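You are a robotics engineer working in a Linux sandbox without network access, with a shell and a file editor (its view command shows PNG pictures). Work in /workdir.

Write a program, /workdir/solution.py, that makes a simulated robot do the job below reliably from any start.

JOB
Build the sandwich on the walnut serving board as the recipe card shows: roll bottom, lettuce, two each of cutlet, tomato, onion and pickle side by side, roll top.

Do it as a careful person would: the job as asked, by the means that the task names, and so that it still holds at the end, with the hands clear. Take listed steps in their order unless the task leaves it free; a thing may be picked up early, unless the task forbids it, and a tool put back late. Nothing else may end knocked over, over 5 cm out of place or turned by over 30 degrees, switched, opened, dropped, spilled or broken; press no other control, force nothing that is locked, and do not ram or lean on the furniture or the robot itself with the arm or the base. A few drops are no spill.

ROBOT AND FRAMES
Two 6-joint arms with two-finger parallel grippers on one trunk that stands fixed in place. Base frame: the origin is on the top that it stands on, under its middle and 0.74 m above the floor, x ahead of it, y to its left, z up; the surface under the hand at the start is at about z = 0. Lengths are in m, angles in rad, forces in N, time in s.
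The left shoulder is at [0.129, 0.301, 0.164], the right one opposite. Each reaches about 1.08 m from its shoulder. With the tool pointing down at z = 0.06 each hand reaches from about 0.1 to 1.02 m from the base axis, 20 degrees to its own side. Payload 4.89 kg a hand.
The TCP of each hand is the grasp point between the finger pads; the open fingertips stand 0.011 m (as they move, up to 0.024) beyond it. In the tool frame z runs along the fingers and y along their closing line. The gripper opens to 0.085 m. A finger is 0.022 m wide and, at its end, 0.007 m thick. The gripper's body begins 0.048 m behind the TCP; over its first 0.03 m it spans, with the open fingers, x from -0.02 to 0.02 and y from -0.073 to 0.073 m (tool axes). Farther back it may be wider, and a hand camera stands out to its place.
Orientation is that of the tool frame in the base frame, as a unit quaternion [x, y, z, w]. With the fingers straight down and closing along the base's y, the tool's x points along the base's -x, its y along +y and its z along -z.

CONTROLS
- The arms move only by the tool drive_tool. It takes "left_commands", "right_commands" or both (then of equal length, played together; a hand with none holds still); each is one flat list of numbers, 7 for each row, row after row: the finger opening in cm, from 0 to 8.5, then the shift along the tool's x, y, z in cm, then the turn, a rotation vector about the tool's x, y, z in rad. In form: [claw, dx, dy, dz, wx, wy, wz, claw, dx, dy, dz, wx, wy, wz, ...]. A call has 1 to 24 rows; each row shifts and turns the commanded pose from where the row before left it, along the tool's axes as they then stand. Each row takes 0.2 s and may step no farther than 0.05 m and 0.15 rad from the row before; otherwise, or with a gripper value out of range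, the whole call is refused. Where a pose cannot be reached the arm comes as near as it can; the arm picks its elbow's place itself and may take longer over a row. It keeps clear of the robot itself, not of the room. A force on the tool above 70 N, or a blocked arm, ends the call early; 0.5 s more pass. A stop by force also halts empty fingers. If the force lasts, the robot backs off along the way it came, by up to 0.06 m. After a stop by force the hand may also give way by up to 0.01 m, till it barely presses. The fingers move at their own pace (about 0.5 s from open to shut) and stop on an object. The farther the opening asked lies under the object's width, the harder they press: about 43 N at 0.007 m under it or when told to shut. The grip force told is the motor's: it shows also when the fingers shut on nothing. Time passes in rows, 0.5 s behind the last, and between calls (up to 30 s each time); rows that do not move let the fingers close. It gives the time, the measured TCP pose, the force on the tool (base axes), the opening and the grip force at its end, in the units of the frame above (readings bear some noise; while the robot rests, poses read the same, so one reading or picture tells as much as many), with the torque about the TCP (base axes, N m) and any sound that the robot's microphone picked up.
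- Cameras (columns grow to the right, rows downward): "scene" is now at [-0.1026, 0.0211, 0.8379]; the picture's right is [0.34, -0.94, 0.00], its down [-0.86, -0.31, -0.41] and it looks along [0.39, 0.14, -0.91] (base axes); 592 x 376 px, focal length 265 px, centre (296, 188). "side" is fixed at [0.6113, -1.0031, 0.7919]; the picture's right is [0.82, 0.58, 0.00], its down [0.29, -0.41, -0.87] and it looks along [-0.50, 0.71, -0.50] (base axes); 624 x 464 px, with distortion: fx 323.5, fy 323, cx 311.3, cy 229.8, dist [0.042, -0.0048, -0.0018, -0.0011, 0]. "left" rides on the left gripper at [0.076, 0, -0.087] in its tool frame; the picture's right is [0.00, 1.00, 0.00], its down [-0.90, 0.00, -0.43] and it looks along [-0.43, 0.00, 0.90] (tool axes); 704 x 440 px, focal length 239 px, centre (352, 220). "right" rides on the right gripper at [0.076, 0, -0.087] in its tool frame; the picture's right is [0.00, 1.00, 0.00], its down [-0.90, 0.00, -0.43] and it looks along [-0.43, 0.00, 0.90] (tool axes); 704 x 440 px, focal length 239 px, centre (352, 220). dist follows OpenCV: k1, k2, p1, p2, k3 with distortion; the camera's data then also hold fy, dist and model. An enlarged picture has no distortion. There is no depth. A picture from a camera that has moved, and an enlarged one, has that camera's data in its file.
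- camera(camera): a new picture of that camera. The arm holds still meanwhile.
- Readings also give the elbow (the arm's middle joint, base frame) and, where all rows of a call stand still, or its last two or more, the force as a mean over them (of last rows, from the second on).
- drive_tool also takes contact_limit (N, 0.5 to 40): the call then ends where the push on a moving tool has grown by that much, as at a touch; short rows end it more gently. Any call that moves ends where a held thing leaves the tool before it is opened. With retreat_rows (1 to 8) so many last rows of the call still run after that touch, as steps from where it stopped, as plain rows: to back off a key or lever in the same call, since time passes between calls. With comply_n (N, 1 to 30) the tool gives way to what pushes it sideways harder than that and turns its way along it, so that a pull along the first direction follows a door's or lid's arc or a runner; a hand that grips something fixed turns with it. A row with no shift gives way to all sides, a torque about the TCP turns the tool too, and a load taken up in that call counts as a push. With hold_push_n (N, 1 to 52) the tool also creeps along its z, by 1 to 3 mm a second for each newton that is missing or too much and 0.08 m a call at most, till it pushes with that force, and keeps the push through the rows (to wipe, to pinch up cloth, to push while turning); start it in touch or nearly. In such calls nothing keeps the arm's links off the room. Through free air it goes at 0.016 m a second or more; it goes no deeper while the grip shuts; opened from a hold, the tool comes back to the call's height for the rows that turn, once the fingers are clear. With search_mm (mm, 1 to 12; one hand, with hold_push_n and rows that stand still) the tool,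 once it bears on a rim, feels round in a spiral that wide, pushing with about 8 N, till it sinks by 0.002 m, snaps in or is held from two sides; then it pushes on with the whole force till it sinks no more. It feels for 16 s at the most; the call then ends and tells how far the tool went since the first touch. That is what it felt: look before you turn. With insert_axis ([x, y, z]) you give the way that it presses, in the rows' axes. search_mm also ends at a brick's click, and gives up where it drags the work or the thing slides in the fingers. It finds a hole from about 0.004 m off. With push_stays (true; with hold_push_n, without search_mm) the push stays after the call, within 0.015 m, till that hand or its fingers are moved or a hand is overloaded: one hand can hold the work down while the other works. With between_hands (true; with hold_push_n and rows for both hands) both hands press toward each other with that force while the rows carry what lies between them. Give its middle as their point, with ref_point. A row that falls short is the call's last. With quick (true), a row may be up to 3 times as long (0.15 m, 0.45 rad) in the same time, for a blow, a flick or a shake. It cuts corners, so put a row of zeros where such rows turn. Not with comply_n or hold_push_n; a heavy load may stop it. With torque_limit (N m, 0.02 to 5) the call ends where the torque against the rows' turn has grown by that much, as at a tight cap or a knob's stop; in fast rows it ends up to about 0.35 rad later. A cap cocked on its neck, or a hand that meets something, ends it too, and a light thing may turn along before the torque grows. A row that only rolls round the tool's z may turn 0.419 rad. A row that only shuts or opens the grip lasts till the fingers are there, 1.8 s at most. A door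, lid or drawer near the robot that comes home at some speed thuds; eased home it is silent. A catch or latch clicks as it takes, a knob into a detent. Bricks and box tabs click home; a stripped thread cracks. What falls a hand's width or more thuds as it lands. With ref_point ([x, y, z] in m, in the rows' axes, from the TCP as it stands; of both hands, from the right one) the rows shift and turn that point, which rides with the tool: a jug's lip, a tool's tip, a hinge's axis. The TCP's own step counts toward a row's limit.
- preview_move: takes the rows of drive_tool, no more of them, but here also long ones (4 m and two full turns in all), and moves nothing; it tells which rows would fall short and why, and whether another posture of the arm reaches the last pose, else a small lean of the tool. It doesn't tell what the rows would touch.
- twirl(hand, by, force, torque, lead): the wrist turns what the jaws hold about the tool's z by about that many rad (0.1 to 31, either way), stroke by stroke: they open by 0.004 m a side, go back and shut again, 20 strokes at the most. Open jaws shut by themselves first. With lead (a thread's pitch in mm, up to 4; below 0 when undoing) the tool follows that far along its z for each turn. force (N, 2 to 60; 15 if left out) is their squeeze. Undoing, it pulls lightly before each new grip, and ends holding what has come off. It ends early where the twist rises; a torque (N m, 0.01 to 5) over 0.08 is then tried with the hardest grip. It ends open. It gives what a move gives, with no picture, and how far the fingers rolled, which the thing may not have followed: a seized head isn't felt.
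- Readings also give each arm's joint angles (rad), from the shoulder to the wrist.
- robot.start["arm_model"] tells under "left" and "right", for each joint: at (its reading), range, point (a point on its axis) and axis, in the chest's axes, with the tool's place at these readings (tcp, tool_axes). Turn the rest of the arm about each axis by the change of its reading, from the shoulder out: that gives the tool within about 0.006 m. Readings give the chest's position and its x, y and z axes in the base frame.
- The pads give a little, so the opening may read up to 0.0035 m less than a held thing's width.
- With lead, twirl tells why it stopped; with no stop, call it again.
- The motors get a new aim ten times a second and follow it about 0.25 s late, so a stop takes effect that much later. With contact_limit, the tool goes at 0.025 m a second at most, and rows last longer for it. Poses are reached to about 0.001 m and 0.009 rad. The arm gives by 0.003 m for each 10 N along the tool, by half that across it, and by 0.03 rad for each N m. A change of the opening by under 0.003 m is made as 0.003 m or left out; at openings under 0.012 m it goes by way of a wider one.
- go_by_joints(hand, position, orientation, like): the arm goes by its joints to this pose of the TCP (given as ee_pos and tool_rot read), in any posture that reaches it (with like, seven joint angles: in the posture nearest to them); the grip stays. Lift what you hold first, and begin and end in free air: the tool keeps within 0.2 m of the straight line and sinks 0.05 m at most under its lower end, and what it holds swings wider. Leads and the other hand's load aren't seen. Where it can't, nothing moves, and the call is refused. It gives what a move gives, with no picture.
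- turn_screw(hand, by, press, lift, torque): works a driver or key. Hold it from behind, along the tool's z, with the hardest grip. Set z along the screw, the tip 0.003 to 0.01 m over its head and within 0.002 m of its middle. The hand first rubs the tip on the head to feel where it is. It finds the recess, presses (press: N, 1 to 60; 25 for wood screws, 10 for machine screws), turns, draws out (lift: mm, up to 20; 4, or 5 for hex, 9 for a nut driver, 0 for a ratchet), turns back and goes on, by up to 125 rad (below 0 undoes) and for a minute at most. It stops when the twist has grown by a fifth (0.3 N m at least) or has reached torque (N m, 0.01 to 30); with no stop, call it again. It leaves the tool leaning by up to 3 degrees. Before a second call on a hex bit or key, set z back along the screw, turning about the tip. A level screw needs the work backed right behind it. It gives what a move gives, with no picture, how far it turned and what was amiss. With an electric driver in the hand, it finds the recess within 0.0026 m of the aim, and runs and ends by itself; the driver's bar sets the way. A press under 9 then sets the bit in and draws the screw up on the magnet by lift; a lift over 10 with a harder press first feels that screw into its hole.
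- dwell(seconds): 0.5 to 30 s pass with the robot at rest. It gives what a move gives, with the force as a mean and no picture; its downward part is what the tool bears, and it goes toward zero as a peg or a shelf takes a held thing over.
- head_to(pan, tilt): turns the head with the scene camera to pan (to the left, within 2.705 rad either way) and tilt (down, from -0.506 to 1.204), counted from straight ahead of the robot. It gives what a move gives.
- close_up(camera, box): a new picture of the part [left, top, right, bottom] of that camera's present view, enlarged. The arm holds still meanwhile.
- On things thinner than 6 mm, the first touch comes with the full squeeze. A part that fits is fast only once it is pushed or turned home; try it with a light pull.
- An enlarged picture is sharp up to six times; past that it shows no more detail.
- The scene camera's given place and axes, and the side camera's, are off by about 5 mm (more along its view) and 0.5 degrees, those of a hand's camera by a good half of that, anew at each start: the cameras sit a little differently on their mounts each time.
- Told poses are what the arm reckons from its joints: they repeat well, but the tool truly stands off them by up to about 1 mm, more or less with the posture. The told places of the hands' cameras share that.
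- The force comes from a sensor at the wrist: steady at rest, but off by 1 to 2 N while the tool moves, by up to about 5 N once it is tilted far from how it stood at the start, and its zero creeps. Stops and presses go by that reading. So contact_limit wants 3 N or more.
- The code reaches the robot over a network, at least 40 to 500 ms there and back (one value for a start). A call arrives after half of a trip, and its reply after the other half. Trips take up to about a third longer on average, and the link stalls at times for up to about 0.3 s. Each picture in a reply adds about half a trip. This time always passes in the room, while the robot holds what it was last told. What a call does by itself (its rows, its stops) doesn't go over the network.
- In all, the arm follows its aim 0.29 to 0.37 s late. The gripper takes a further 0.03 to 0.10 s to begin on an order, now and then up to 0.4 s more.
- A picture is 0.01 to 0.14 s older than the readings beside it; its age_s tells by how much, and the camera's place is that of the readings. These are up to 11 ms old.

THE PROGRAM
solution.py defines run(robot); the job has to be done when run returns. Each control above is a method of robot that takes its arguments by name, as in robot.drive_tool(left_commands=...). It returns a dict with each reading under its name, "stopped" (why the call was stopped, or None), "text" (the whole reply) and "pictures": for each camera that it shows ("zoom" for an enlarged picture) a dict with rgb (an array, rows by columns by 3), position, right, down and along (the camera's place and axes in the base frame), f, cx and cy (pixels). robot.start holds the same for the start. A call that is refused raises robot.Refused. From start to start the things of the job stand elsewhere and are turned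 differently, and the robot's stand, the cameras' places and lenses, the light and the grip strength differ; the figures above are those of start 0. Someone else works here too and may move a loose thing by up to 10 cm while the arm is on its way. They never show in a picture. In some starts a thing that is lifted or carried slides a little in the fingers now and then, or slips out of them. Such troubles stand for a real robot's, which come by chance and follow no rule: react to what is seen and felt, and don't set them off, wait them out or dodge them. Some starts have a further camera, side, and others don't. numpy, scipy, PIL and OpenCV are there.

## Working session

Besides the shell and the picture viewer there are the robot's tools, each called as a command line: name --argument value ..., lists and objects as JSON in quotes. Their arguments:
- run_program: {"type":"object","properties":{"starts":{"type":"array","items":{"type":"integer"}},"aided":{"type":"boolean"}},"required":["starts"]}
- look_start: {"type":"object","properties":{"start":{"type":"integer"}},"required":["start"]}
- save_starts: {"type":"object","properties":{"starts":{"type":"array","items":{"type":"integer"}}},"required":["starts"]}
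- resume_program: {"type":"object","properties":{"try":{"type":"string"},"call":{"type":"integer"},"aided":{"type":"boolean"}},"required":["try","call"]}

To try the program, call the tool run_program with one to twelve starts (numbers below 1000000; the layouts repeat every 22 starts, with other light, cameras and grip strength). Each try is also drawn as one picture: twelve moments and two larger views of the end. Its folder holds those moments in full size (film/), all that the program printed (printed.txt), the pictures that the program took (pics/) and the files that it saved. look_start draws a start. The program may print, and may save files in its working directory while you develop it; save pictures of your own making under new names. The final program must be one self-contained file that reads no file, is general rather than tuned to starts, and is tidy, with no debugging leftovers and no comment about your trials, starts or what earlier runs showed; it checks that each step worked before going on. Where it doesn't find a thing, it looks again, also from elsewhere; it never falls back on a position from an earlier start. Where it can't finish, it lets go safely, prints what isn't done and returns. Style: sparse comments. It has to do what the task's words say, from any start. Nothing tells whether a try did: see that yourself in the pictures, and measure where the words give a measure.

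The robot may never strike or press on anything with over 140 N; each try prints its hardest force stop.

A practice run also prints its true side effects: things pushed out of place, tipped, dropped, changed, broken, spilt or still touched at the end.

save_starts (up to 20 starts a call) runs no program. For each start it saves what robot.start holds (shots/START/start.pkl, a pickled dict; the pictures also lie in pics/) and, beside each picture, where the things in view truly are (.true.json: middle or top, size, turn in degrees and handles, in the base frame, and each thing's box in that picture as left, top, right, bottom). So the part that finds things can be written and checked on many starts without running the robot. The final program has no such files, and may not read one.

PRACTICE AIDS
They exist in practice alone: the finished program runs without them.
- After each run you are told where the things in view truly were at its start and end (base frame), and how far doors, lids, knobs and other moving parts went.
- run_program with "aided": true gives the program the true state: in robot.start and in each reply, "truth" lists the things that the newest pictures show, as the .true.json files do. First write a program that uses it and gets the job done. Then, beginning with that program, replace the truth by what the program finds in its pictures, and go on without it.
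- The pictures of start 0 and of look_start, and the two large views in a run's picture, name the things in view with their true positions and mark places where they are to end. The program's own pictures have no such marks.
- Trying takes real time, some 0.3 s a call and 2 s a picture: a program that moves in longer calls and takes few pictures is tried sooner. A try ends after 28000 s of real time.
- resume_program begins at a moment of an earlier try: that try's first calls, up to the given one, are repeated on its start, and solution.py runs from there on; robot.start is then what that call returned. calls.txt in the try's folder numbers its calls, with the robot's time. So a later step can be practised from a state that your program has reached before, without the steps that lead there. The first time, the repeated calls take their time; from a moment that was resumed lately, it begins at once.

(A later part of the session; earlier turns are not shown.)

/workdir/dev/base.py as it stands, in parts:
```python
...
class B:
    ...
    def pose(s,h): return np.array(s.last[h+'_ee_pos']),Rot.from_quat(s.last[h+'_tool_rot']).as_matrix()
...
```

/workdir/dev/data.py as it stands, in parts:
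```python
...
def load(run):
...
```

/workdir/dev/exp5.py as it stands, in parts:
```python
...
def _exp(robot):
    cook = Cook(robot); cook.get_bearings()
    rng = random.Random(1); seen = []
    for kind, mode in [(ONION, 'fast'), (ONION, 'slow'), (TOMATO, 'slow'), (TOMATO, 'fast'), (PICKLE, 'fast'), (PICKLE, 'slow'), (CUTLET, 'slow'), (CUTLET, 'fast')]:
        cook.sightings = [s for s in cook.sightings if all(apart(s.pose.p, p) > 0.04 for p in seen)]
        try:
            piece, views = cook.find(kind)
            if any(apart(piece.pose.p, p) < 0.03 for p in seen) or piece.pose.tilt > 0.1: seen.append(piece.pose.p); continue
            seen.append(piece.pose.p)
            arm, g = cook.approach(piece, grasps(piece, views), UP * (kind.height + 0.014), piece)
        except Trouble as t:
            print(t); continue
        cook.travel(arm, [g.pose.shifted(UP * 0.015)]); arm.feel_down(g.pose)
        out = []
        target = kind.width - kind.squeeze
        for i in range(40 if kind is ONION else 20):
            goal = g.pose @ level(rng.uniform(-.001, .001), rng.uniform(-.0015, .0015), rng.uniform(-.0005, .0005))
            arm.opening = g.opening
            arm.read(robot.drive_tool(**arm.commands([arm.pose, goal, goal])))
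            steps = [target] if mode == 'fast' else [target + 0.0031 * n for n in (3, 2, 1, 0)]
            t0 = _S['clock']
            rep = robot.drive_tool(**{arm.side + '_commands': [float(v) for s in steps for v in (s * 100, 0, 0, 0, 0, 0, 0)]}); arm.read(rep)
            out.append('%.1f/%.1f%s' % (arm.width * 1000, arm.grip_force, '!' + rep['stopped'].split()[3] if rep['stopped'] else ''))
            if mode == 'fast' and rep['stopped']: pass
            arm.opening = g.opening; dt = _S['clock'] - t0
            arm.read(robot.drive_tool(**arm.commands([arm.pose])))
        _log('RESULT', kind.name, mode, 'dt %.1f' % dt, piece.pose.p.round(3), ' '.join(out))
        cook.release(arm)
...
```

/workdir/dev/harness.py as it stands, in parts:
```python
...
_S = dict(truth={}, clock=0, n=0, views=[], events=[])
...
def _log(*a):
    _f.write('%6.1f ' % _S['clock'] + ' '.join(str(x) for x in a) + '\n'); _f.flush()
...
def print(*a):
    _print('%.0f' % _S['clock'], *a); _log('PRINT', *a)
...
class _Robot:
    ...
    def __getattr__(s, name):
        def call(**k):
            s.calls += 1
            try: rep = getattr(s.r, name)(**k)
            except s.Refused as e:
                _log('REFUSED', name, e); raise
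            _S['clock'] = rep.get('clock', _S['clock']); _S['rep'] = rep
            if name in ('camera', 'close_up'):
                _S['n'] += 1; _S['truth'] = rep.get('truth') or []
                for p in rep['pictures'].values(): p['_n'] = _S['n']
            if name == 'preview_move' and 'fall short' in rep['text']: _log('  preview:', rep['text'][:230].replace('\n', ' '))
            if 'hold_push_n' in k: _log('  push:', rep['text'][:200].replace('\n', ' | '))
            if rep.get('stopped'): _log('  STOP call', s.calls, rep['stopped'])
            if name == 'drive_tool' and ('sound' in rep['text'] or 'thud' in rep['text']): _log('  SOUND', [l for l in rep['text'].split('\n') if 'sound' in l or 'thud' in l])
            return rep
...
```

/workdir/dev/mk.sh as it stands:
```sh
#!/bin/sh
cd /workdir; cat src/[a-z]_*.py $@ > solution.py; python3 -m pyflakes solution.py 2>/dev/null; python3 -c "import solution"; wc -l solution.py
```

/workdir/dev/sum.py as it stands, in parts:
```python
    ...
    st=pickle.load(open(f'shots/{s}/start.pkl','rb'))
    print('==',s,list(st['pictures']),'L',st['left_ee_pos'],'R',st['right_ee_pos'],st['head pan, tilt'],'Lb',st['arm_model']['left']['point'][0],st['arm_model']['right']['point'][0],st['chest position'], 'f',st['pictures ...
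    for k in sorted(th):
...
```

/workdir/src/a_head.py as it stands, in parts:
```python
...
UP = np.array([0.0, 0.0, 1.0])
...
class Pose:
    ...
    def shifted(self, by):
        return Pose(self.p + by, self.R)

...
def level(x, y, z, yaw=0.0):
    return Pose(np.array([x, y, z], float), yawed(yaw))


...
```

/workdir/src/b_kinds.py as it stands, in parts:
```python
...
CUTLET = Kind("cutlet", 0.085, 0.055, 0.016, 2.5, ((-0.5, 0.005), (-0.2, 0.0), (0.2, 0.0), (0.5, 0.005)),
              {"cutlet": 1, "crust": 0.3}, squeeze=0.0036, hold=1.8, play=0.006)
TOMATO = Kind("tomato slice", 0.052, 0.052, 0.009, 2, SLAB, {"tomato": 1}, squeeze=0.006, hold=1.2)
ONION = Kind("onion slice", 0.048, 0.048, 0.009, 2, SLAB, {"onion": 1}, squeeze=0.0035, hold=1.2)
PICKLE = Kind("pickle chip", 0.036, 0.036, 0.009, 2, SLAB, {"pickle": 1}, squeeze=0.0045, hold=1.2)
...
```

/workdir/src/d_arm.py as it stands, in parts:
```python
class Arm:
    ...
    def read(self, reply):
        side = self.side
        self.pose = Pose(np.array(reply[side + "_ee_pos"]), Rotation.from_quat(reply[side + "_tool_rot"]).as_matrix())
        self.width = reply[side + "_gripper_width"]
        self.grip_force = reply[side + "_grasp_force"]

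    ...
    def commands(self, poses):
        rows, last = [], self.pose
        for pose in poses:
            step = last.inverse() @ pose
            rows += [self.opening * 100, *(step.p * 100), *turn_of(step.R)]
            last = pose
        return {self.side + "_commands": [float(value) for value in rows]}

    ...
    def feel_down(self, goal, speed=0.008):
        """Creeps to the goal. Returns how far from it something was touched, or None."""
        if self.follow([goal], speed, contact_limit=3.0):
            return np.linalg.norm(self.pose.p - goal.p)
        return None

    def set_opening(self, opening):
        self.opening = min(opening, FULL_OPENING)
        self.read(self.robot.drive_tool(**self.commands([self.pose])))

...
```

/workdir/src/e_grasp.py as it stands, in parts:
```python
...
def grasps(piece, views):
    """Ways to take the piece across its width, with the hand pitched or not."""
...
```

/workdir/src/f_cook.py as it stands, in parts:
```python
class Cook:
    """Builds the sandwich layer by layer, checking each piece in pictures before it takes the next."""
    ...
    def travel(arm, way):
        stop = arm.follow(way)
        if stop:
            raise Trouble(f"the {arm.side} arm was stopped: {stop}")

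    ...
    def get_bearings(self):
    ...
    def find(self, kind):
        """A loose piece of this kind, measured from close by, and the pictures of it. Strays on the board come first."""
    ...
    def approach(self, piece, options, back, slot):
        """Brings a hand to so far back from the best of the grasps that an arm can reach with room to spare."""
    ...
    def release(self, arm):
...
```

```bash
cd /workdir && grep -h RESULT runs/026_*/log.txt | cut -c15-600 | sort
```

```text
cutlet fast dt 1.2 [0.408 0.256 0.02 ] 52.8/2.8 52.5/3.7 52.5/3.0 51.1/1.1!1 52.2/0.0 52.2/0.0 52.2/0.0 52.2/0.1 52.2/0.0 52.2/0.1 52.2/0.0 52.2/0.0 52.2/0.0 52.2/0.3 52.2/0.1 52.2/0.1 51.4/0.9 51.4/0.5 51.4/0.5 52.2/0.1
cutlet fast dt 1.3 [0.391 0.331 0.022] 52.8/2.2 52.4/3.8 50.4/17.6 52.4/3.0 52.4/3.3 52.4/3.2 52.4/3.0 52.4/3.4 51.6/13.1 52.8/1.9 52.8/2.5 52.4/4.3 52.4/3.6 52.4/3.5 52.4/3.4 52.4/3.4 52.4/3.0 52.4/3.3 52.8/2.6 52.8/2.7
cutlet fast dt 1.3 [0.478 0.215 0.008] 52.8/2.7 52.8/3.4 52.8/2.4 52.8/1.9 52.8/2.5 52.8/2.3 52.8/1.6 52.8/2.3 52.8/2.5 52.8/2.3 52.8/2.1 52.8/2.8 52.8/3.0 52.8/2.0 52.8/2.0 52.8/2.9 52.8/2.1 52.8/2.5 52.8/2.1 52.8/2.8
cutlet fast dt 1.5 [0.484 0.179 0.008] 51.2/0.0 51.2/0.0 51.2/0.0 51.2/0.1 51.2/0.1 51.2/0.0 51.2/0.2 51.2/0.0 51.2/0.0 51.6/0.1 51.6/0.0 51.6/0.0 51.6/0.1 51.6/0.0 51.6/0.1 51.6/0.0 51.6/0.0 51.6/0.2 51.6/0.0 51.6/0.0
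cutlet slow dt 1.9 [0.211 0.225 0.021] 52.8/2.8 52.8/2.2 52.8/2.7 52.8/2.8 52.8/2.4 52.8/2.4 52.8/2.7 52.8/2.7 52.8/2.6 52.8/2.6 52.8/2.5 52.8/3.0 50.9/21.8 52.8/3.2 52.8/2.4 52.8/2.8 52.8/2.7 52.8/3.1 52.8/2.2 52.8/2.5
cutlet slow dt 1.9 [0.252 0.201 0.02 ] 52.5/3.4 52.2/4.4 52.5/3.2 52.5/3.9 51.1/4.4 52.2/1.3 52.5/0.7 51.4/1.3 51.4/1.2 52.2/0.6 52.5/1.2 50.8/3.9 52.2/1.2 52.5/0.6 51.4/1.8 51.4/0.4 52.2/1.0 52.5/0.8 52.2/0.5 52.5/0.0
cutlet slow dt 1.9 [0.269 0.335 0.021] 52.4/4.0 52.8/2.6 52.8/3.1 52.4/3.1 52.4/3.6 52.8/2.6 52.8/2.3 52.4/4.1 52.4/3.3 52.4/3.9 52.4/4.0 50.8/19.1 52.4/3.4 52.4/3.7 52.8/2.6 51.6/7.1 52.0/2.3 51.2/20.3 51.2/19.5 52.0/3.9
cutlet slow dt 2.1 [0.254 0.233 0.021] 52.4/2.6 52.4/3.1 52.4/4.2 47.6/24.6 51.2/0.1 51.2/0.1 51.2/0.1 51.6/0.1 51.6/0.1 51.6/0.0 51.6/0.1 52.0/0.0 52.0/0.1 52.0/0.1 51.2/0.1 51.2/0.1 51.2/0.1 51.2/0.1 51.2/0.2 51.6/0.2
onion slice fast dt 1.2 [ 0.235 -0.385  0.004] 43.5/19.1 45.6/3.7 47.2/0.1!1 45.6/2.6 45.6/2.4 45.6/3.0 45.6/1.8 45.6/1.9 45.6/2.3 45.6/2.1 45.6/2.5 45.6/2.4 45.6/3.1 45.6/2.6 45.6/2.6 45.6/1.6 45.6/2.8 45.6/2.8 45.6/2.0 45.6/2.2 45.1/2.3 45.1/2.0!1 45.1/2.2 45.1/2.2!1 45.1/3.4 45.6/1.7 45.1/2.1 45.1/2.2 47.2/0.0!1 45.1/1.4 45.1/2.1 48.0/0.1!1 45.1/0.3 45.1/1.8 45.1/1.6!1 45.1/0.3 45.1/0.1 44.5/0.6 45.1/1.0 45.1/0.2
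onion slice fast dt 1.2 [ 0.31  -0.186  0.01 ] 45.5/5.7 45.8/2.5!1 45.5/3.0 45.5/3.6 45.5/3.0 45.1/4.8 45.8/2.3 45.5/2.5 45.5/2.9 45.5/2.6!1 46.9/0.1!1 45.5/1.3!1 45.1/2.7 45.5/1.9!1 45.1/2.7 46.9/0.1!1 45.5/1.3 45.1/2.2 45.5/1.1 45.1/1.6 46.9/0.1!1 45.1/2.9 45.1/0.1!1 45.1/1.5!1 46.9/0.0!1 45.1/2.3 45.5/1.3 45.1/2.7 45.5/1.1 45.1/2.3 46.5/0.1!1 45.1/1.5!1 45.1/1.6!1 45.5/1.4 45.1/1.7 45.1/1.0 45.1/2.5 45.1/2.1!1 45.5/1.5 45.1/2.8
onion slice fast dt 1.4 [0.148 0.037 0.004] 45.6/4.0 45.6/3.8 47.2/0.0!1 44.8/0.4 44.8/1.2 45.2/1.1 45.2/0.1 45.2/0.1 45.2/0.0 45.2/0.0 45.2/0.1 45.2/0.0 45.2/0.1 45.2/0.0 45.2/0.0 45.2/0.1 45.2/0.0 45.2/0.1 45.2/0.0 45.2/0.0 45.2/0.0 45.2/0.0 44.4/0.9 44.8/1.1 44.8/0.5 44.8/0.0 44.8/0.0 44.8/0.0 44.8/0.1 44.8/0.1 44.8/0.2 44.8/0.1 44.8/0.0 44.8/0.1 44.8/0.0 44.8/0.1 44.8/0.0 44.8/0.0 44.8/0.0 44.8/0.0
onion slice fast dt 1.6 [ 0.174 -0.322  0.004] 45.6/3.7 46.0/3.2 46.0/1.9!1 46.8/0.0!1 45.6/2.3 45.6/2.5 45.6/2.7 45.6/1.9 45.6/1.8 45.6/2.4 45.6/2.6 45.6/2.1 45.6/2.4 45.6/1.9 45.6/2.7 45.2/2.4 45.2/2.5 45.2/2.5 45.2/1.5 45.6/1.6!1 45.2/1.7 45.6/1.4!1 45.6/2.1 45.2/2.0 45.6/1.9!1 45.2/2.1 45.2/1.9!1 45.2/1.1!1 45.6/1.2!1 45.2/1.4 43.6/19.3 45.6/2.3!1 45.2/1.7 45.2/2.0!1 45.6/0.7!1 45.2/1.4 45.2/2.6 45.2/1.0!1 45.2/1.2!1 45.2/1.5!1
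onion slice slow dt 1.8 [ 0.237 -0.285  0.01 ] 44.8/0.1 44.8/0.1 44.8/0.1 44.8/0.1 44.8/0.1 44.8/0.1 44.4/0.0 44.4/0.0 44.4/0.1 44.4/0.0 44.4/0.0 44.4/0.1 44.8/0.0 44.8/0.0 44.8/0.1 44.8/0.0 44.8/0.0 44.8/0.2 44.8/0.1 44.8/0.0 44.8/0.0 44.8/0.0 44.4/0.0 44.4/0.1 44.4/0.0 44.4/0.1 44.4/0.1 44.4/0.0 44.4/0.1 44.4/0.0 44.4/0.0 44.4/0.0 44.4/0.2 44.1/0.1 45.1/0.2 45.1/0.0 45.1/0.1 44.8/0.1 45.1/0.0 44.8/0.1
onion slice slow dt 1.8 [0.211 0.091 0.004] 46.0/3.7 45.6/3.6 46.0/2.8 45.6/4.2 46.0/3.2 46.0/4.1 46.0/3.2 46.0/4.1 46.0/3.2 46.0/4.0 46.0/2.3 46.0/3.6 45.6/3.6 46.0/3.0 45.6/3.2 46.0/3.0 46.0/3.8 46.0/2.6 46.0/3.4 45.6/3.6 46.0/3.1!4 45.6/3.4 46.0/3.4 45.6/3.7 46.0/2.8 45.6/4.0 45.6/3.6 46.0/3.8 45.6/4.0 46.0/2.2 45.6/3.9 45.2/1.8 45.6/2.7 45.6/3.6 45.6/4.0 45.6/2.6 45.6/3.7 45.6/2.7 45.6/3.0 45.6/4.2
onion slice slow dt 2.0 [ 0.338 -0.175  0.01 ] 45.2/3.2 44.4/0.0!4 44.4/0.0 44.8/0.1 44.8/0.0 44.8/0.1 44.8/0.0 45.2/0.1 45.2/0.0 44.4/0.0 44.4/0.1 44.4/0.0 44.4/0.0 44.8/0.2 44.8/0.0 44.8/0.1 44.8/0.1 45.2/0.0 44.4/0.0 44.4/0.2 44.4/0.1 44.4/0.0 44.4/0.0 44.8/0.0 44.8/0.1 44.8/0.0 44.8/0.1 45.2/0.0 44.4/0.0 44.4/0.0 44.4/0.0 44.4/0.1 44.8/0.2 44.8/0.0 44.8/0.0 44.8/0.0 45.2/0.0 44.0/0.0 44.4/0.0 44.4/0.1
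onion slice slow dt 2.4 [0.492 0.047 0.004] 45.6/4.5 46.1/2.5 46.1/2.9 46.1/2.8 46.1/2.8 46.1/2.0 46.1/2.2 46.1/2.5 46.1/2.7 46.1/2.6 45.1/9.1 43.2/19.3 45.6/2.2 45.6/2.9 45.6/2.5 45.6/2.8 45.6/2.6 45.6/2.3 45.6/2.5 45.6/2.3 45.6/2.3 45.1/2.6 45.1/3.4 45.6/1.3 45.6/2.2 45.1/2.2 48.3/0.0 45.1/2.4 42.9/20.3 45.1/2.0 47.2/0.1!4 45.1/1.8 45.6/1.5!4 45.1/2.0 46.7/0.1!4 45.6/0.6!4 45.1/1.8 47.2/0.1!4 45.1/1.6 45.1/1.9!4
pickle chip fast dt 1.2 [ 0.117 -0.237  0.004] 31.8/1.7 31.8/1.9!1 31.8/0.3!1 31.5/1.5 31.8/0.7 31.5/0.7!1 31.8/1.1 31.8/1.0 30.1/2.2 30.4/1.9 31.5/0.8 31.8/1.6 31.8/1.6 32.5/1.2 31.5/0.7 31.8/0.7 32.5/0.9 31.5/0.7 31.8/0.9 31.8/0.2
pickle chip fast dt 1.2 [ 0.317 -0.189  0.01 ] 32.4/1.2!1 32.0/1.6 41.2/0.1!1 32.0/1.5 32.8/1.4!1 32.0/1.4 32.4/1.7!1 32.0/1.2 32.4/2.7!1 32.0/1.3 32.4/2.4!1 32.4/1.5!1 32.0/1.3 32.4/1.1!1 29.6/16.1 32.0/1.6 31.6/1.1 32.0/1.9 32.8/0.5!1 31.6/2.5
pickle chip fast dt 1.5 [ 0.121 -0.276  0.004] 31.6/1.1 32.0/1.3 29.6/3.9 31.6/2.0 32.0/1.4 29.1/4.1 29.6/4.2 31.6/1.4 32.0/1.0 32.4/2.8!1 32.0/1.2 32.0/0.1!1 32.4/0.8 31.6/1.3 31.6/0.3 32.0/0.5 32.0/0.9 32.4/0.5 31.6/0.9 31.6/0.9
pickle chip fast dt 1.5 [ 0.212 -0.007  0.004] 32.0/1.3 31.7/2.0 32.3/1.4 32.0/1.7 30.7/8.3 31.7/1.1 32.0/1.4 31.7/1.2 32.0/1.1 31.7/2.1 32.0/1.1 32.0/1.5 32.3/0.2!1 32.0/0.9 33.3/0.0!1 32.0/0.9!1 30.7/2.1 32.0/0.0!1 32.0/0.7 30.7/1.2
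pickle chip slow dt 1.8 [ 0.07  -0.096  0.004] 32.4/2.5!4 33.6/0.6 31.6/1.7 31.6/2.3 31.2/1.8 32.0/1.5 31.2/1.4 32.0/1.3 31.2/1.8 31.2/1.9 28.4/14.1 31.2/2.0 30.8/1.1 31.2/1.4 31.2/1.3 31.2/1.6 31.2/2.1 31.2/1.9 31.2/1.4 31.6/1.8
pickle chip slow dt 1.9 [ 0.341 -0.252  0.01 ] 32.0/0.4!4 32.3/0.0!4 32.0/1.2 32.0/1.3 32.0/0.0!4 32.0/0.2!4 32.0/0.0!4 32.8/0.9 32.0/1.1 32.3/0.8 32.3/1.0 31.7/1.0 32.0/1.2 32.3/0.8 31.7/0.8 32.0/0.3 32.0/0.7 32.3/0.9 31.7/1.4 32.0/0.9
pickle chip slow dt 2.2 [ 0.52  -0.347  0.004] 31.6/1.7 31.6/1.3 31.6/1.3 31.6/1.5 32.0/1.9 31.6/2.0 31.6/1.8 31.6/1.6 29.6/5.1 32.8/4.1!4 31.6/1.8 32.0/0.1!4 31.6/0.3 31.6/0.7 31.6/0.0 32.0/0.1 31.2/0.0 31.6/0.8 31.6/0.1 32.0/0.0
pickle chip slow dt 2.6 [ 0.059 -0.095  0.004] 31.8/0.0!4 30.4/2.1 31.5/1.3 31.8/1.1 30.4/1.7 31.5/0.7 31.5/1.0 30.4/1.8 31.5/1.2 31.8/1.1 30.4/2.5 31.5/1.2 31.8/1.2 30.1/2.0 30.4/1.6 31.5/1.0 31.8/1.3 30.1/2.1 30.4/1.8 31.5/1.2
tomato slice fast dt 1.2 [ 0.278 -0.277  0.01 ] 47.2/2.0 46.7/2.1 46.1/2.3 46.7/1.8 46.1/2.8 46.7/1.3!1 45.6/2.5 46.4/1.9 46.7/2.1 46.7/1.7 48.0/0.2 46.7/1.5 46.7/1.4 46.1/2.5!1 46.7/2.1 46.4/2.1 46.1/2.9 46.4/2.0 46.1/2.1 46.7/2.6
tomato slice fast dt 1.3 [0.156 0.075 0.004] 47.3/0.0!1 47.9/1.3!1 46.9/1.8 45.8/2.3 46.5/2.4 47.3/2.1!1 46.5/1.8 47.6/2.1!1 45.5/2.4 46.9/2.2!1 45.5/3.0 47.6/1.3!1 46.5/1.3 45.1/2.7 47.3/2.0!1 46.5/1.4 45.1/2.8 46.5/1.2 45.8/2.9 46.5/1.9
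tomato slice fast dt 1.7 [0.47  0.069 0.004] 44.8/2.9 46.8/1.6 46.4/6.8!1 44.8/2.3 48.8/0.7!1 44.4/3.0 44.4/2.9 48.4/1.4!1 46.8/1.2!1 46.8/2.1 47.2/1.7!1 44.8/3.1 44.4/2.6 48.8/0.8!1 47.2/2.0!1 46.8/2.0 41.2/10.8 46.8/1.2!1 44.4/3.0 47.2/1.9!1
tomato slice fast dt 2.2 [ 0.248 -0.153  0.01 ] 46.4/2.3!1 46.7/1.2 46.4/1.4!1 46.7/1.7!1 46.4/3.1!1 46.4/1.2 46.7/2.2!1 47.2/1.5!1 46.4/1.2 46.4/1.1 44.8/1.9 46.0/1.4 46.4/1.1 56.0/0.3!1 46.0/1.6!1 46.4/1.1 47.6/1.6!1 46.4/1.5 46.7/1.4 46.7/1.2!1
tomato slice slow dt 2.0 [0.336 0.113 0.004] 46.0/1.5 46.0/1.8 46.0/1.9 46.0/2.0 46.0/1.7 45.6/1.4 46.0/1.4 46.7/1.7 46.0/1.6 46.4/1.5 46.0/1.5 45.6/1.4 46.4/1.2 45.6/1.4 46.0/1.8 45.6/1.9 46.0/1.9 45.6/1.8 46.4/2.0 46.0/1.4
tomato slice slow dt 2.3 [ 0.155 -0.026  0.004] 46.5/1.8!4 45.5/1.9 45.8/1.1 45.8/1.7 45.5/2.3 45.8/0.8 45.8/1.6 45.8/1.3 45.8/1.5 45.5/2.0 45.5/1.1 45.8/1.1 45.8/1.7 45.8/2.0 45.5/1.1 45.5/1.5 45.8/1.4 46.5/1.0 45.5/1.5 45.8/1.6
tomato slice slow dt 2.5 [0.194 0.112 0.004] 45.1/3.3 46.1/2.3 45.1/2.9 47.7/2.4!4 49.3/0.1!4 48.3/3.3!4 47.7/2.0!4 47.2/2.1!4 48.3/1.4!4 47.7/2.3!4 45.1/3.0 45.1/2.6 45.1/3.1 45.1/2.5 45.1/2.5 46.7/1.1 48.0/4.3!4 45.1/2.7 48.3/1.1!4 46.7/5.8!4
```

```bash
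cd /workdir && cat > dev/exp6.py <<'EOF'

import random
def _exp(robot):
    cook = Cook(robot); cook.get_bearings()
    rng = random.Random(1); seen = []
    rep = robot.preview_move(left_commands=[8.5, 0, 0, 0, 0, 0, 0]); _log('RESULT preview', list(rep.keys()), rep['text'][:200])
    pan, tilt = robot.start['head pan, tilt'] if 'head pan, tilt' in robot.start else (0.3, 1.1)
    for i in range(3):
        t0 = _S['clock']; rep = robot.head_to(pan=pan, tilt=tilt); _log('RESULT head', _S['clock'] - t0, list(rep['pictures']))
    for kind in (ONION, CUTLET):
        piece, views = cook.find(kind)
        arm, g = cook.approach(piece, grasps(piece, views), UP * (kind.height + 0.014), piece)
        cook.travel(arm, [g.pose.shifted(UP * 0.015)]); arm.feel_down(g.pose)
        for sq in (0.0015, 0.002, 0.0025, 0.003, 0.0035):
            for i in range(3):
                out = []
                t0 = _S['clock']
                rep = robot.drive_tool(**{arm.side + '_commands': [float((kind.width - sq) * 100), 0.01 * (-1) ** i, 0, 0, 0, 0, 0]})
                for j in range(8):
                    arm.read(rep)
                    out.append('%.2f:%.1f/%.1f%s' % (rep['clock'] - t0, arm.width * 1000, arm.grip_force, '!' if rep['stopped'] else ''))
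                    rep = robot.dwell(seconds=0.5)
                arm.set_opening(g.opening)
                _log('RESULT', kind.name, sq, ' '.join(out))
        cook.release(arm)
_real_run = _exp
EOF
dev/mk.sh dev/harness.py dev/exp6.py; rm -f log.txt; python3 - <<'EOF'
import pickle,glob
s=pickle.load(open(sorted(glob.glob('shots/*/start.pkl'))[0],'rb')); print(list(s.keys()))
EOF
```

```text
1407 solution.py
['stopped', 'text', 'clock', 'left_ee_pos', 'left_tool_rot', 'left_ft_force', 'left_moment', 'left_gripper_width', 'left_grasp_force', 'left_joint angles', 'left_elbow', 'right_ee_pos', 'right_tool_rot', 'right_ft_force', 'right_moment', 'right_gripper_width', 'right_grasp_force', 'right_joint angles', 'right_elbow', 'chest position', 'chest axes', 'head pan, tilt', 'pictures', 'arm_model']
```

run_program --starts '[15]' --aided true

```text
start 15: the program ran to its end; ended at 520 s after 356 calls; force stops 0; side effects: none; picture: runs/027_start15/film.png
truly, at the start (base frame, m): roll bottom middle [0.415, 0.493, 0.01], turned 164.0 degrees; lettuce leaf middle [0.481, -0.178, 0.019], its own corners [[0.447, -0.121, 0.017], [0.458, -0.237, 0.018], [0.513, -0.232, 0.018], [0.504, -0.117, 0.017]], 100% lying open; fried cutlet middle [0.255, 0.232, 0.021], turned 82.0 degrees; fried cutlet middle [0.485, 0.178, 0.008], turned 179.0 degrees; tomato slice middle [0.248, -0.153, 0.011], turned -90.0 degrees; tomato slice middle [0.336, 0.113, 0.005], turned -77.0 degrees; red onion slice middle [0.148, 0.036, 0.005], turned 23.0 degrees; red onion slice middle [0.338, -0.175, 0.011], turned -173.0 degrees; pickle chip middle [0.121, -0.277, 0.005], turned 179.0 degrees; pickle chip middle [0.52, -0.347, 0.005], turned 147.0 degrees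; roll top middle [0.26, 0.387, 0.013], turned 1.0 degrees; walnut serving board middle [0.356, -0.019, 0.008], turned 6.0 degrees; upturned relish dish middle [0.481, -0.178, 0.01], turned -85.0 degrees; recipe card middle [0.644, 0.092, 0.133], turned -85.0 degrees; small draining rack middle [0.285, 0.263, 0.007], turned -97.0 degrees; white prep mat middle [0.29, -0.225, 0.003], turned -90.0 degrees
truly, at the end (base frame, m): roll bottom middle [0.415, 0.493, 0.01], turned 164.0 degrees; lettuce leaf middle [0.481, -0.178, 0.019], its own corners [[0.447, -0.121, 0.017], [0.458, -0.237, 0.018], [0.513, -0.232, 0.018], [0.504, -0.117, 0.017]], 100% lying open; fried cutlet middle [0.254, 0.234, 0.021], turned 81.0 degrees; fried cutlet middle [0.485, 0.178, 0.008], turned 179.0 degrees; tomato slice middle [0.248, -0.153, 0.011], turned -90.0 degrees; tomato slice middle [0.336, 0.113, 0.005], turned -77.0 degrees; red onion slice middle [0.148, 0.037, 0.005], turned 22.0 degrees; red onion slice middle [0.338, -0.175, 0.011], turned -173.0 degrees; pickle chip middle [0.121, -0.277, 0.005], turned 179.0 degrees; pickle chip middle [0.52, -0.347, 0.005], turned 147.0 degrees; roll top middle [0.26, 0.387, 0.013], turned 1.0 degrees; walnut serving board middle [0.356, -0.019, 0.008], turned 6.0 degrees; small draining rack middle [0.285, 0.263, 0.007], turned -97.0 degrees; recipe card middle [0.644, 0.092, 0.133], turned -85.0 degrees
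```

```bash
cd /workdir && grep -h RESULT runs/027_*/log.txt | cut -c15-400
```

```text
preview ['stopped', 'text', 'every row is in reach', 'truth', 'pictures'] every row is in reach
head 3.5999999999999943 []
head 1.5 []
head 1.4000000000000057 []
onion slice 0.0015 1.40:46.7/0.8 2.80:46.7/0.9 4.20:46.7/0.7 5.60:46.7/1.3 7.00:46.7/1.0 8.40:46.7/1.4 9.80:46.7/0.9 11.30:46.7/1.5
onion slice 0.0015 1.50:46.7/0.9 2.90:46.7/0.8 4.30:46.7/1.0 5.70:46.7/0.8 7.10:46.7/1.1 8.40:46.7/0.7 9.80:46.7/1.0 11.40:46.7/1.5
onion slice 0.0015 1.40:46.7/0.1 2.80:46.7/0.0 4.20:46.7/0.5 5.70:46.7/0.2 7.00:46.7/0.4 8.40:46.7/0.4 9.80:46.7/0.3 11.20:46.7/0.3
onion slice 0.002 1.40:46.4/1.5 2.80:46.4/1.5 4.20:46.4/1.1 5.60:46.4/0.9 7.00:46.4/1.5 8.40:46.4/1.4 9.80:46.4/1.3 11.20:46.4/0.6
onion slice 0.002 1.40:46.4/0.7 2.80:46.4/0.9 4.20:46.4/0.6 5.60:46.4/0.9 7.00:46.4/1.0 8.40:46.4/1.1 9.80:46.4/0.5 11.20:46.4/1.4
onion slice 0.002 1.40:46.7/1.2 2.80:46.7/0.9 4.20:46.7/1.2 5.60:46.7/0.8 7.00:46.7/1.4 8.40:46.7/0.4 9.80:46.7/0.4 11.20:46.7/0.8
onion slice 0.0025 1.40:46.0/1.4 2.90:46.0/1.5 4.30:46.0/1.5 5.70:46.0/1.3 7.10:46.0/1.6 8.50:46.0/1.8 9.90:46.0/1.4 11.30:46.0/1.4
onion slice 0.0025 1.50:44.8/4.5 2.90:44.8/5.1 4.30:44.8/4.9 5.70:44.8/5.1 7.10:44.8/4.8 8.50:44.8/5.4 9.90:44.8/4.4 11.30:44.8/4.8
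onion slice 0.0025 1.60:46.0/1.1 3.00:46.0/1.9 4.40:46.0/1.9 5.80:46.0/1.7 7.20:46.0/2.0 8.50:46.0/1.9 9.90:46.0/1.6 11.30:46.0/1.8
onion slice 0.003 1.50:45.6/2.7 2.90:45.6/2.9 4.30:45.6/2.6 5.70:45.6/2.7 7.10:45.6/3.2 8.50:45.6/2.1 9.90:45.6/2.5 11.30:45.6/2.6
onion slice 0.003 1.50:44.8/5.4 2.80:44.8/5.5 4.20:44.8/5.2 5.70:44.8/5.7 7.00:44.8/5.6 8.40:44.8/5.0 9.80:44.8/5.8 11.20:44.8/4.8
onion slice 0.003 2.20:45.2/0.0! 3.60:45.2/0.2 5.00:45.2/0.0 6.40:45.2/0.1 7.80:45.2/0.0 9.20:45.2/0.1 10.60:45.2/0.0 12.00:45.2/0.2
onion slice 0.0035 1.40:44.4/0.4 2.80:44.4/0.8 4.20:44.4/1.0 5.60:44.4/0.9 7.00:44.4/1.1 8.40:44.4/0.7 9.80:44.4/1.2 11.30:44.4/1.1
onion slice 0.0035 1.50:44.4/0.1 2.90:44.4/1.0 4.30:44.4/0.6 5.80:44.4/0.5 7.20:44.4/0.6 8.60:44.4/0.5 10.10:44.4/0.6 11.40:44.4/0.3
onion slice 0.0035 1.50:44.4/0.1 2.90:44.4/0.8 4.30:44.4/0.3 5.70:44.4/0.4 7.00:44.4/0.1 8.40:44.4/0.2 9.80:44.4/0.0 11.20:44.4/0.3
cutlet 0.0015 1.40:53.6/0.3 2.80:53.6/0.5 4.20:53.6/0.6 5.70:53.6/0.2 7.00:53.6/0.4 8.40:53.6/0.9 9.90:53.6/1.0 11.20:53.6/0.6
cutlet 0.0015 1.50:53.6/0.2 2.90:53.6/0.1 4.30:53.6/0.4 5.70:53.6/0.0 7.10:53.6/1.1 8.50:53.6/0.8 9.90:53.6/0.4 11.20:53.6/0.0
cutlet 0.0015 1.50:53.6/0.4 2.80:53.6/0.2 4.30:53.6/0.6 5.70:53.6/1.0 7.00:53.6/0.1 8.40:53.6/1.0 9.80:53.6/0.3 11.20:53.6/0.6
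cutlet 0.002 1.50:53.6/0.2 2.80:53.6/0.2 4.20:54.0/0.4 5.60:53.6/0.8 7.00:53.6/0.3 8.40:54.0/0.2 9.80:53.6/0.5 11.20:54.0/0.4
cutlet 0.002 1.60:52.4/3.7 3.10:52.4/3.6 4.50:52.4/3.9 5.90:52.4/3.5 7.30:52.4/4.2 8.60:52.4/3.7 10.00:52.4/4.1 11.40:52.4/4.1
cutlet 0.002 1.50:53.2/1.6 2.90:53.2/1.4 4.30:53.2/1.5 5.70:53.2/1.2 7.10:53.2/0.9 8.50:53.2/1.1 9.90:53.2/0.8 11.30:53.2/1.6
cutlet 0.0025 1.40:53.6/1.2 2.80:53.6/1.4 4.20:53.6/0.8 5.60:53.6/1.4 7.00:53.6/0.9 8.50:53.6/0.9 9.80:53.6/1.0 11.20:53.6/0.9
cutlet 0.0025 1.40:52.8/1.6 2.80:52.8/1.9 4.20:52.8/2.3 5.60:52.8/1.5 7.00:52.8/1.7 8.40:52.8/1.9 9.90:52.8/1.6 11.20:52.8/2.2
cutlet 0.0025 1.50:53.2/1.0 2.90:53.2/1.7 4.30:53.2/2.0 5.60:53.2/1.1 7.10:53.2/1.7 8.50:53.2/1.5 9.80:53.2/1.0 11.30:53.2/1.3
cutlet 0.003 1.50:52.8/2.6 2.90:52.8/2.5 4.30:52.8/2.1 5.70:52.8/1.4 7.10:52.8/2.1 8.50:52.8/2.1 9.80:52.8/2.4 11.20:52.8/2.6
cutlet 0.003 1.60:52.0/4.9 3.10:52.0/5.2 4.50:52.0/5.5 5.90:52.0/5.9 7.30:52.0/5.2 8.70:52.0/5.2 10.10:52.0/5.9 11.50:52.0/5.4
cutlet 0.003 1.40:52.8/2.4 2.80:52.8/2.3 4.20:52.8/2.0 5.60:52.8/1.6 7.00:52.8/2.3 8.40:52.8/1.9 9.80:52.8/1.6 11.20:52.8/1.9
cutlet 0.0035 1.50:52.4/2.5 2.90:52.4/2.1 4.30:52.4/2.7 5.70:52.4/2.9 7.10:52.4/2.8 8.50:52.4/2.8 9.90:52.4/2.9 11.20:52.4/2.7
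cutlet 0.0035 1.90:52.4/2.6 3.30:52.4/3.8 4.70:52.4/2.9 6.00:52.4/3.4 7.50:52.4/2.7 8.80:52.4/3.6 10.20:52.4/3.0 11.60:52.4/3.1
cutlet 0.0035 1.80:52.8/1.7! 3.20:52.8/2.0 4.60:52.8/2.5 6.00:52.8/2.6 7.40:52.8/2.4 8.80:52.8/2.3 10.20:52.8/3.2 11.60:52.8/2.4
```

```bash
cd /workdir && cat > dev/exp7.py <<'EOF'

import random
def _series(robot, arm, kind, target, wide, n, g=None, rng=None):
    out = []
    for i in range(n):
        t0 = _S['clock']
        rep = robot.drive_tool(**{arm.side + '_commands': [float(target * 100), 0, 0, 0, 0, 0, 0]}); arm.read(rep)
        out.append((rep['clock'] - t0, arm.width * 1000, arm.grip_force, bool(rep['stopped'])))
        arm.opening = wide
        goal = g.pose @ level(rng.uniform(-.0005, .0005), rng.uniform(-.001, .001), rng.uniform(-.0005, .0005)) if g else arm.pose
        arm.read(robot.drive_tool(**arm.commands([arm.pose, goal])))
    t = np.median([o[0] for o in out])
    _log('RESULT', kind, '%.1f' % (target * 1000), 't%.1f' % t, ' '.join('%.1f/%.0f%s%s' % (o[1] - target * 1000, o[2], '!' * o[3], '(+%.1f)' % (o[0] - t) if o[0] > t + 0.25 else '') for o in out))
def _exp(robot):
    cook = Cook(robot); cook.get_bearings()
    rng = random.Random(1)
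    _series(robot, cook.arm, 'air', 0.0445, 0.064, 40)
    cook.arm.set_opening(0.085)
    for kind, sqs in ((ONION, (0.002, 0.0025, 0.003)), (CUTLET, (0.002, 0.0025, 0.003)), (TOMATO, (0.003, 0.004, 0.005)), (PICKLE, (0.0025, 0.0035))):
        piece, views = cook.find(kind)
        if piece.pose.tilt > 0.1: piece, views = cook.find(kind)
        arm, g = cook.approach(piece, grasps(piece, views), UP * (kind.height + 0.014), piece)
        cook.travel(arm, [g.pose.shifted(UP * 0.015)]); arm.feel_down(g.pose)
        for sq in sqs:
            _series(robot, arm, kind.name, kind.width - sq, g.opening, 25, g, rng)
        cook.release(arm)
_real_run = _exp
EOF
dev/mk.sh dev/harness.py dev/exp7.py; rm -f log.txt
```

```text
1408 solution.py
```

run_program --starts '[15,10]' --aided true

```text
start 15: the program ran to its end; ended at 1153 s after 715 calls; force stops 0; side effects: none; picture: runs/028_start15/film.png
truly, at the start (base frame, m): roll bottom middle [0.415, 0.493, 0.01], turned 164.0 degrees; lettuce leaf middle [0.481, -0.178, 0.019], its own corners [[0.447, -0.121, 0.017], [0.458, -0.237, 0.018], [0.513, -0.232, 0.018], [0.504, -0.117, 0.017]], 100% lying open; fried cutlet middle [0.255, 0.232, 0.021], turned 82.0 degrees; fried cutlet middle [0.485, 0.178, 0.008], turned 179.0 degrees; tomato slice middle [0.248, -0.153, 0.011], turned -90.0 degrees; tomato slice middle [0.336, 0.113, 0.005], turned -77.0 degrees; red onion slice middle [0.148, 0.036, 0.005], turned 23.0 degrees; red onion slice middle [0.338, -0.175, 0.011], turned -173.0 degrees; pickle chip middle [0.121, -0.277, 0.005], turned 179.0 degrees; pickle chip middle [0.52, -0.347, 0.005], turned 147.0 degrees; roll top middle [0.26, 0.387, 0.013], turned 1.0 degrees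; walnut serving board middle [0.356, -0.019, 0.008], turned 6.0 degrees; upturned relish dish middle [0.481, -0.178, 0.01], turned -85.0 degrees; recipe card middle [0.644, 0.092, 0.133], turned -85.0 degrees; small draining rack middle [0.285, 0.263, 0.007], turned -97.0 degrees; white prep mat middle [0.29, -0.225, 0.003], turned -90.0 degrees
truly, at the end (base frame, m): roll bottom middle [0.415, 0.493, 0.01], turned 164.0 degrees; lettuce leaf middle [0.481, -0.178, 0.019], its own corners [[0.447, -0.121, 0.017], [0.458, -0.237, 0.018], [0.513, -0.232, 0.018], [0.504, -0.117, 0.017]], 100% lying open; fried cutlet middle [0.254, 0.234, 0.021], turned 81.0 degrees; fried cutlet middle [0.485, 0.178, 0.008], turned 179.0 degrees; tomato slice middle [0.248, -0.153, 0.011], turned -90.0 degrees; tomato slice middle [0.331, 0.118, 0.005], turned -75.0 degrees; red onion slice middle [0.147, 0.037, 0.005], turned 18.0 degrees; red onion slice middle [0.338, -0.175, 0.011], turned -173.0 degrees; pickle chip middle [0.116, -0.284, 0.005], turned 177.0 degrees; pickle chip middle [0.52, -0.347, 0.005], turned 147.0 degrees; roll top middle [0.26, 0.387, 0.013], turned 1.0 degrees; walnut serving board middle [0.356, -0.019, 0.008], turned 6.0 degrees; white prep mat middle [0.29, -0.225, 0.003], turned -90.0 degrees; upturned relish dish middle [0.481, -0.178, 0.01], turned -85.0 degrees

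start 10: the program ran to its end; ended at 990 s after 709 calls; force stops 0; side effects: none; picture: runs/028_start10/film.png
truly, at the start (base frame, m): roll bottom middle [0.361, 0.528, 0.01], turned 35.0 degrees; lettuce leaf middle [0.46, -0.179, 0.019], its own corners [[0.432, -0.12, 0.017], [0.432, -0.236, 0.018], [0.487, -0.236, 0.018], [0.489, -0.12, 0.017]], 100% lying open; fried cutlet middle [0.252, 0.201, 0.021], turned 150.0 degrees; fried cutlet middle [0.409, 0.255, 0.021], turned 99.0 degrees; tomato slice middle [0.156, 0.076, 0.005], turned -133.0 degrees; tomato slice middle [0.156, -0.024, 0.005], turned -59.0 degrees; red onion slice middle [0.237, -0.284, 0.011], turned -87.0 degrees; red onion slice middle [0.31, -0.185, 0.011], turned 36.0 degrees; pickle chip middle [0.059, -0.093, 0.005], turned 84.0 degrees; pickle chip middle [0.117, -0.236, 0.005], turned 44.0 degrees; roll top middle [0.312, 0.356, 0.013], turned -5.0 degrees; walnut serving board middle [0.334, 0.05, 0.008], turned -86.0 degrees; recipe card middle [0.63, 0.004, 0.133], turned -81.0 degrees; white prep mat middle [0.276, -0.219, 0.003], turned -89.0 degrees
truly, at the end (base frame, m): roll bottom middle [0.361, 0.528, 0.01], turned 35.0 degrees; lettuce leaf middle [0.46, -0.179, 0.019], its own corners [[0.432, -0.12, 0.017], [0.432, -0.236, 0.018], [0.487, -0.236, 0.018], [0.489, -0.12, 0.017]], 100% lying open; fried cutlet middle [0.246, 0.191, 0.015], turned 151.0 degrees; fried cutlet middle [0.406, 0.256, 0.021], turned 97.0 degrees; tomato slice middle [0.156, 0.076, 0.005], turned -133.0 degrees; tomato slice middle [0.152, -0.019, 0.005], turned -51.0 degrees; red onion slice middle [0.23, -0.287, 0.011], turned -84.0 degrees; red onion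 slice middle [0.31, -0.185, 0.011], turned 36.0 degrees; pickle chip middle [0.059, -0.093, 0.005], turned 84.0 degrees; pickle chip middle [0.116, -0.243, 0.005], turned 48.0 degrees; roll top middle [0.312, 0.356, 0.013], turned -5.0 degrees; walnut serving board middle [0.337, 0.047, 0.008], turned -87.0 degrees; white prep mat middle [0.276, -0.219, 0.003], turned -89.0 degrees; upturned relish dish middle [0.46, -0.179, 0.01], turned -90.0 degrees
```

```bash
cd /workdir && grep -h RESULT runs/028_*/log.txt | cut -c15-400
```

```text
air 44.5 t1.2 0.6/0(+0.9) -0.1/0 -0.1/0 -0.1/0 -0.1/0 -0.1/0 -0.1/0 -0.1/0 -0.1/0 -0.1/0 -0.1/0 -0.1/0 -0.1/0 -0.1/0 -0.1/0 -0.1/0 -0.1/0 -0.1/0 -0.1/0 -0.1/0 -0.1/0 -0.1/0 -0.1/0 -0.1/0 -0.1/0 -0.1/0 -0.1/0 -0.1/0 -0.1/0 -0.1/0 -0.1/0 -0.1/0 -0.1/0 -0.1/0 -0.1/0 -0.1/0 -0.1/0 -0.1/0 -0.1/0 -0.1/0
onion slice 46.0 t1.2 0.5/1 0.9/1 0.5/2 0.5/1 0.9/0 0.5/2 0.5/1 -0.9/4 0.5/1 0.5/1 0.9/1 0.5/0 0.9/0 0.9/0 -0.2/2 0.5/0 0.9/1 0.9/0 0.9/0 0.9/0 -0.2/1 0.5/1 0.5/1 0.9/0(+4.6) 0.9/0
onion slice 45.5 t1.2 0.3/1 -0.4/5 0.3/2 1.0/1 0.3/1 0.3/1 1.0/1 0.3/2 0.3/1 1.0/1 0.3/2 0.3/1 1.8/0!(+0.3) 0.0/0 0.3/1 0.3/0 0.3/0 0.3/0 0.3/0 0.3/0 0.3/0 0.3/0 0.3/0 0.3/0 0.3/0
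onion slice 45.0 t1.2 0.5/2 0.5/0(+0.5) 0.1/2 0.5/1 0.5/1 0.1/1 0.5/1 0.8/1 0.5/2 -0.6/5 0.5/0 0.5/1 0.1/2 0.5/1 0.5/0 0.1/2 0.5/1 0.8/1 0.1/2 0.5/1 0.8/1 0.1/1 0.5/1 0.5/1 0.1/2
cutlet 53.0 t1.2 0.6/1 0.6/0 0.6/0 0.6/0 0.2/1 0.2/1 0.6/0 0.6/0 0.6/0 0.6/0 0.6/0 0.2/0 0.2/0 0.2/0 0.2/0 0.2/0 0.2/0 0.2/0 0.2/0 0.2/0 0.2/0 0.2/0 0.2/0 0.2/0 0.2/0
cutlet 52.5 t1.2 0.0/0 0.0/1 0.0/0 0.0/0 0.3/0 0.3/0 0.3/0 0.3/0 0.3/0 0.3/0 0.3/0 0.3/0 0.3/0 0.3/0 0.3/0 0.3/0 0.3/0 0.3/0 0.3/0 0.3/0 0.3/0 0.3/0 0.3/0(+0.4) 0.3/0 0.3/0
cutlet 52.0 t1.2 0.2/0 0.2/0 0.2/1 0.2/0 0.2/0 0.5/1(+0.3) 0.5/0 0.5/0(+0.3) 0.5/0 0.5/0 0.5/0 0.5/0 0.5/0 0.5/0 0.5/0 0.5/0 0.5/0 0.5/0 0.5/0 0.5/0 0.5/0 0.5/0 0.5/0 0.5/0 0.5/0
tomato slice 49.0 t1.2 -1.4/2 0.7/0!(+0.4) 0.3/1 0.3/0 -2.5/2 0.7/0!(+0.3) 0.3/0 0.3/1 0.7/1 0.7/0!(+0.4) 0.3/0 0.3/0 -2.5/3 0.7/0!(+0.6) 0.3/1 0.3/1 0.7/1 -0.7/1 0.3/1 -2.5/3 0.7/1 -1.1/1 0.3/1 0.3/0 -2.5/3
tomato slice 48.0 t1.3 0.6/2!(+0.5) 0.6/1!(+0.6) -0.4/2 0.3/1!(+0.5) 0.3/1 -0.7/2 0.3/1 0.3/2!(+0.4) -1.1/2 -0.1/1 0.3/2 -2.5/3 -0.7/2 0.3/2 -2.5/3 -1.1/2 -0.1/1 0.3/1 -1.1/2 -0.4/1 -0.7/2 0.3/1 0.3/0 -0.7/3 0.3/1
tomato slice 47.0 t1.3 0.9/2!(+0.7) 0.3/2 0.6/1 -0.1/1 0.3/1 0.6/1 1.6/1 0.6/1 -1.2/2 0.3/0 -1.5/2 -0.1/2 -0.5/2 0.3/1!(+0.3) 0.6/2 -1.2/1 0.6/1 0.9/0!(+0.5) 0.3/1 0.9/2!(+0.4) 0.3/2 0.6/1 -1.2/2 0.3/1 0.6/1
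pickle chip 33.5 t1.2 0.1/1 0.4/1 0.8/1 0.1/1 0.4/1 -1.0/1(+0.3) 0.1/1 0.1/1 0.4/1 0.8/1 0.1/2 0.1/0 0.4/0 -1.7/2(+0.3) -1.0/2 0.8/1 0.1/1 0.4/1 0.4/1 0.1/0 0.1/1 0.4/1 0.8/1 0.1/1 0.1/1
pickle chip 32.5 t1.2 0.8/1 -0.7/2 -1.4/3 0.4/0!(+0.5) -1.4/2 -1.4/2 0.0/1 0.4/1 0.4/2 -1.4/2 -1.4/2 0.8/1 0.0/1 0.4/1 -1.4/2 0.0/1 0.4/1 0.4/1 -1.7/2(+0.3) -1.4/2 -1.4/2(+0.3) -1.4/2 -1.4/1 -1.4/2 0.0/1
air 44.5 t1.5 0.7/0(+1.6) -0.1/0 -0.1/0 -0.1/0 -0.1/0 -0.1/0 -0.1/0 -0.1/0 -0.1/0 -0.1/0(+0.4) -0.1/0 -0.1/0 -0.1/0 -0.1/0 -0.1/0 -0.1/0 -0.1/0 -0.1/0 -0.1/0 -0.1/0 -0.1/0 -0.1/0 -0.1/0 -0.1/0 -0.1/0 -0.1/0 -0.1/0 -0.1/0 -0.1/0 -0.1/0 -0.1/0 -0.1/0 -0.1/0 -0.1/0 -0.1/0 -0.1/0 -0.1/0 -0.1/0 -0.1/0 -0.1/0
onion slice 46.0 t1.5 0.7/0 -0.4/4 0.4/2 0.7/1 0.0/2 0.4/2 0.7/2 0.0/1 0.4/1 0.7/1 0.7/1 0.0/1 0.4/2 0.7/1 0.7/0 0.0/1 0.4/1 0.4/1 0.7/1 0.0/1 0.4/1 0.4/1 0.7/1 0.0/1 0.4/1
onion slice 45.5 t1.5 0.1/2 0.5/1 0.9/1 0.1/1 0.5/1 0.9/1 0.1/2 0.5/1 0.9/1 0.5/2 0.5/1 0.9/2 0.1/2 0.5/2 0.9/1 0.5/2 0.5/1 0.9/1 0.1/2 0.5/1 0.9/2 0.1/2 0.5/1 0.9/1 0.1/2
onion slice 45.0 t1.5 0.6/3 1.0/2 0.6/2 2.6/0!(+0.7) -0.2/1 -0.2/0 0.2/0 -0.2/0 -0.2/0(+0.4) -0.2/0 -0.2/0 -0.2/0 -0.2/0 -0.2/0 -0.2/0 -0.2/0 -0.2/0 -0.2/0 -0.2/0 0.2/0 0.2/0 0.2/0 0.2/0 0.2/0 0.2/0
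cutlet 53.0 t1.5 0.6/1 0.6/1 0.6/0 0.6/0 0.6/0 0.2/1 0.2/0 0.6/0(+0.3) 0.6/1 0.6/1 0.6/1 1.0/0 0.2/2 0.6/1 0.6/1(+0.4) 0.6/0 0.6/0 0.6/1 1.0/0 0.2/1 0.6/0 0.6/0 0.6/0 0.6/0 1.0/0
cutlet 52.5 t1.5 0.7/2 0.7/1 -0.1/5 0.7/2 0.7/1 1.1/1(+0.4) 0.3/2 0.7/2 1.1/1 0.3/2 0.7/1 1.1/1 1.1/1 0.3/2 0.7/1(+0.3) 1.1/1 0.3/2 0.7/1 0.7/1 -0.5/4 0.3/1 0.7/1 1.1/1 0.3/2 0.7/1
cutlet 52.0 t1.5 0.8/2 0.0/4 0.4/0!(+0.5) 0.4/0 0.4/0 0.4/0 0.4/0 0.4/0 0.4/0 0.4/0 0.4/0 0.8/0 0.8/0 0.8/0 0.8/0 0.8/0 0.8/0 0.8/0 0.8/0 0.8/0 0.8/0 0.8/0 -0.4/0 -0.4/0 -0.4/0
tomato slice 49.0 t1.5 0.6/0!(+0.4) 0.2/1 0.6/1 -1.8/2 0.6/2 -1.8/2 0.6/2!(+0.4) -1.4/1 -1.4/1(+0.4) 0.2/1 0.2/1 0.6/1 -1.8/2 0.6/0!(+0.3) 0.2/1 0.6/1 0.6/0!(+0.8) 0.2/1 0.6/1 -1.8/1 0.2/0!(+0.4) 0.6/1 -1.4/1(+0.6) -1.8/2 -2.6/3
tomato slice 48.0 t1.5 0.4/1 0.8/1 0.8/1!(+0.3) 0.4/2 0.8/2 -2.4/4 0.8/1!(+0.4) 0.8/2 -2.4/3 0.8/1!(+0.5) -2.4/3 0.8/1 0.8/1!(+0.5) 0.0/1 0.4/1 0.8/2!(+0.5) 0.8/2 -2.4/3 1.2/0!(+0.6) 1.2/1!(+0.4) -1.3/1 0.0/1 0.4/2 -2.4/4 0.4/1
tomato slice 47.0 t1.5 0.6/4!(+0.5) 0.6/1 1.0/2!(+0.7) 0.6/1!(+0.7) 0.2/1!(+0.4) 0.2/1 0.6/1 1.4/4!(+0.3) 0.2/2!(+0.6) 0.6/1 -1.8/2!(+0.4) 0.6/1(+0.4) -1.0/2 0.2/1 0.6/1 1.0/4!(+0.6) 0.6/1 1.0/3!(+0.6) 0.2/2!(+1.0) 0.6/1 0.2/2!(+0.5) 0.2/2 0.6/1 -1.0/2 0.2/1
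pickle chip 33.5 t1.5 0.0/1 0.0/1 0.5/1 0.5/0 -0.3/0 0.0/1 0.5/1 0.5/0 0.5/1 -0.3/0 0.0/1 0.5/1 0.5/1 0.9/1 0.0/0 0.0/1 0.5/1 0.5/1 0.9/1 0.0/1 0.0/1 0.5/2 0.5/1 0.9/1 0.0/2
pickle chip 32.5 t1.5 0.3/1 0.7/1 -1.3/1 -0.1/1 0.3/1 0.3/1 0.3/0!(+0.4) 0.7/1 -0.1/1 -0.1/1 0.3/1 0.3/0 0.7/0 0.7/0 -0.1/1 -0.1/1 0.3/1 0.3/0 0.7/0 -2.1/2 0.3/0 0.3/1 0.3/0 0.7/1 0.7/0(+0.4)
```

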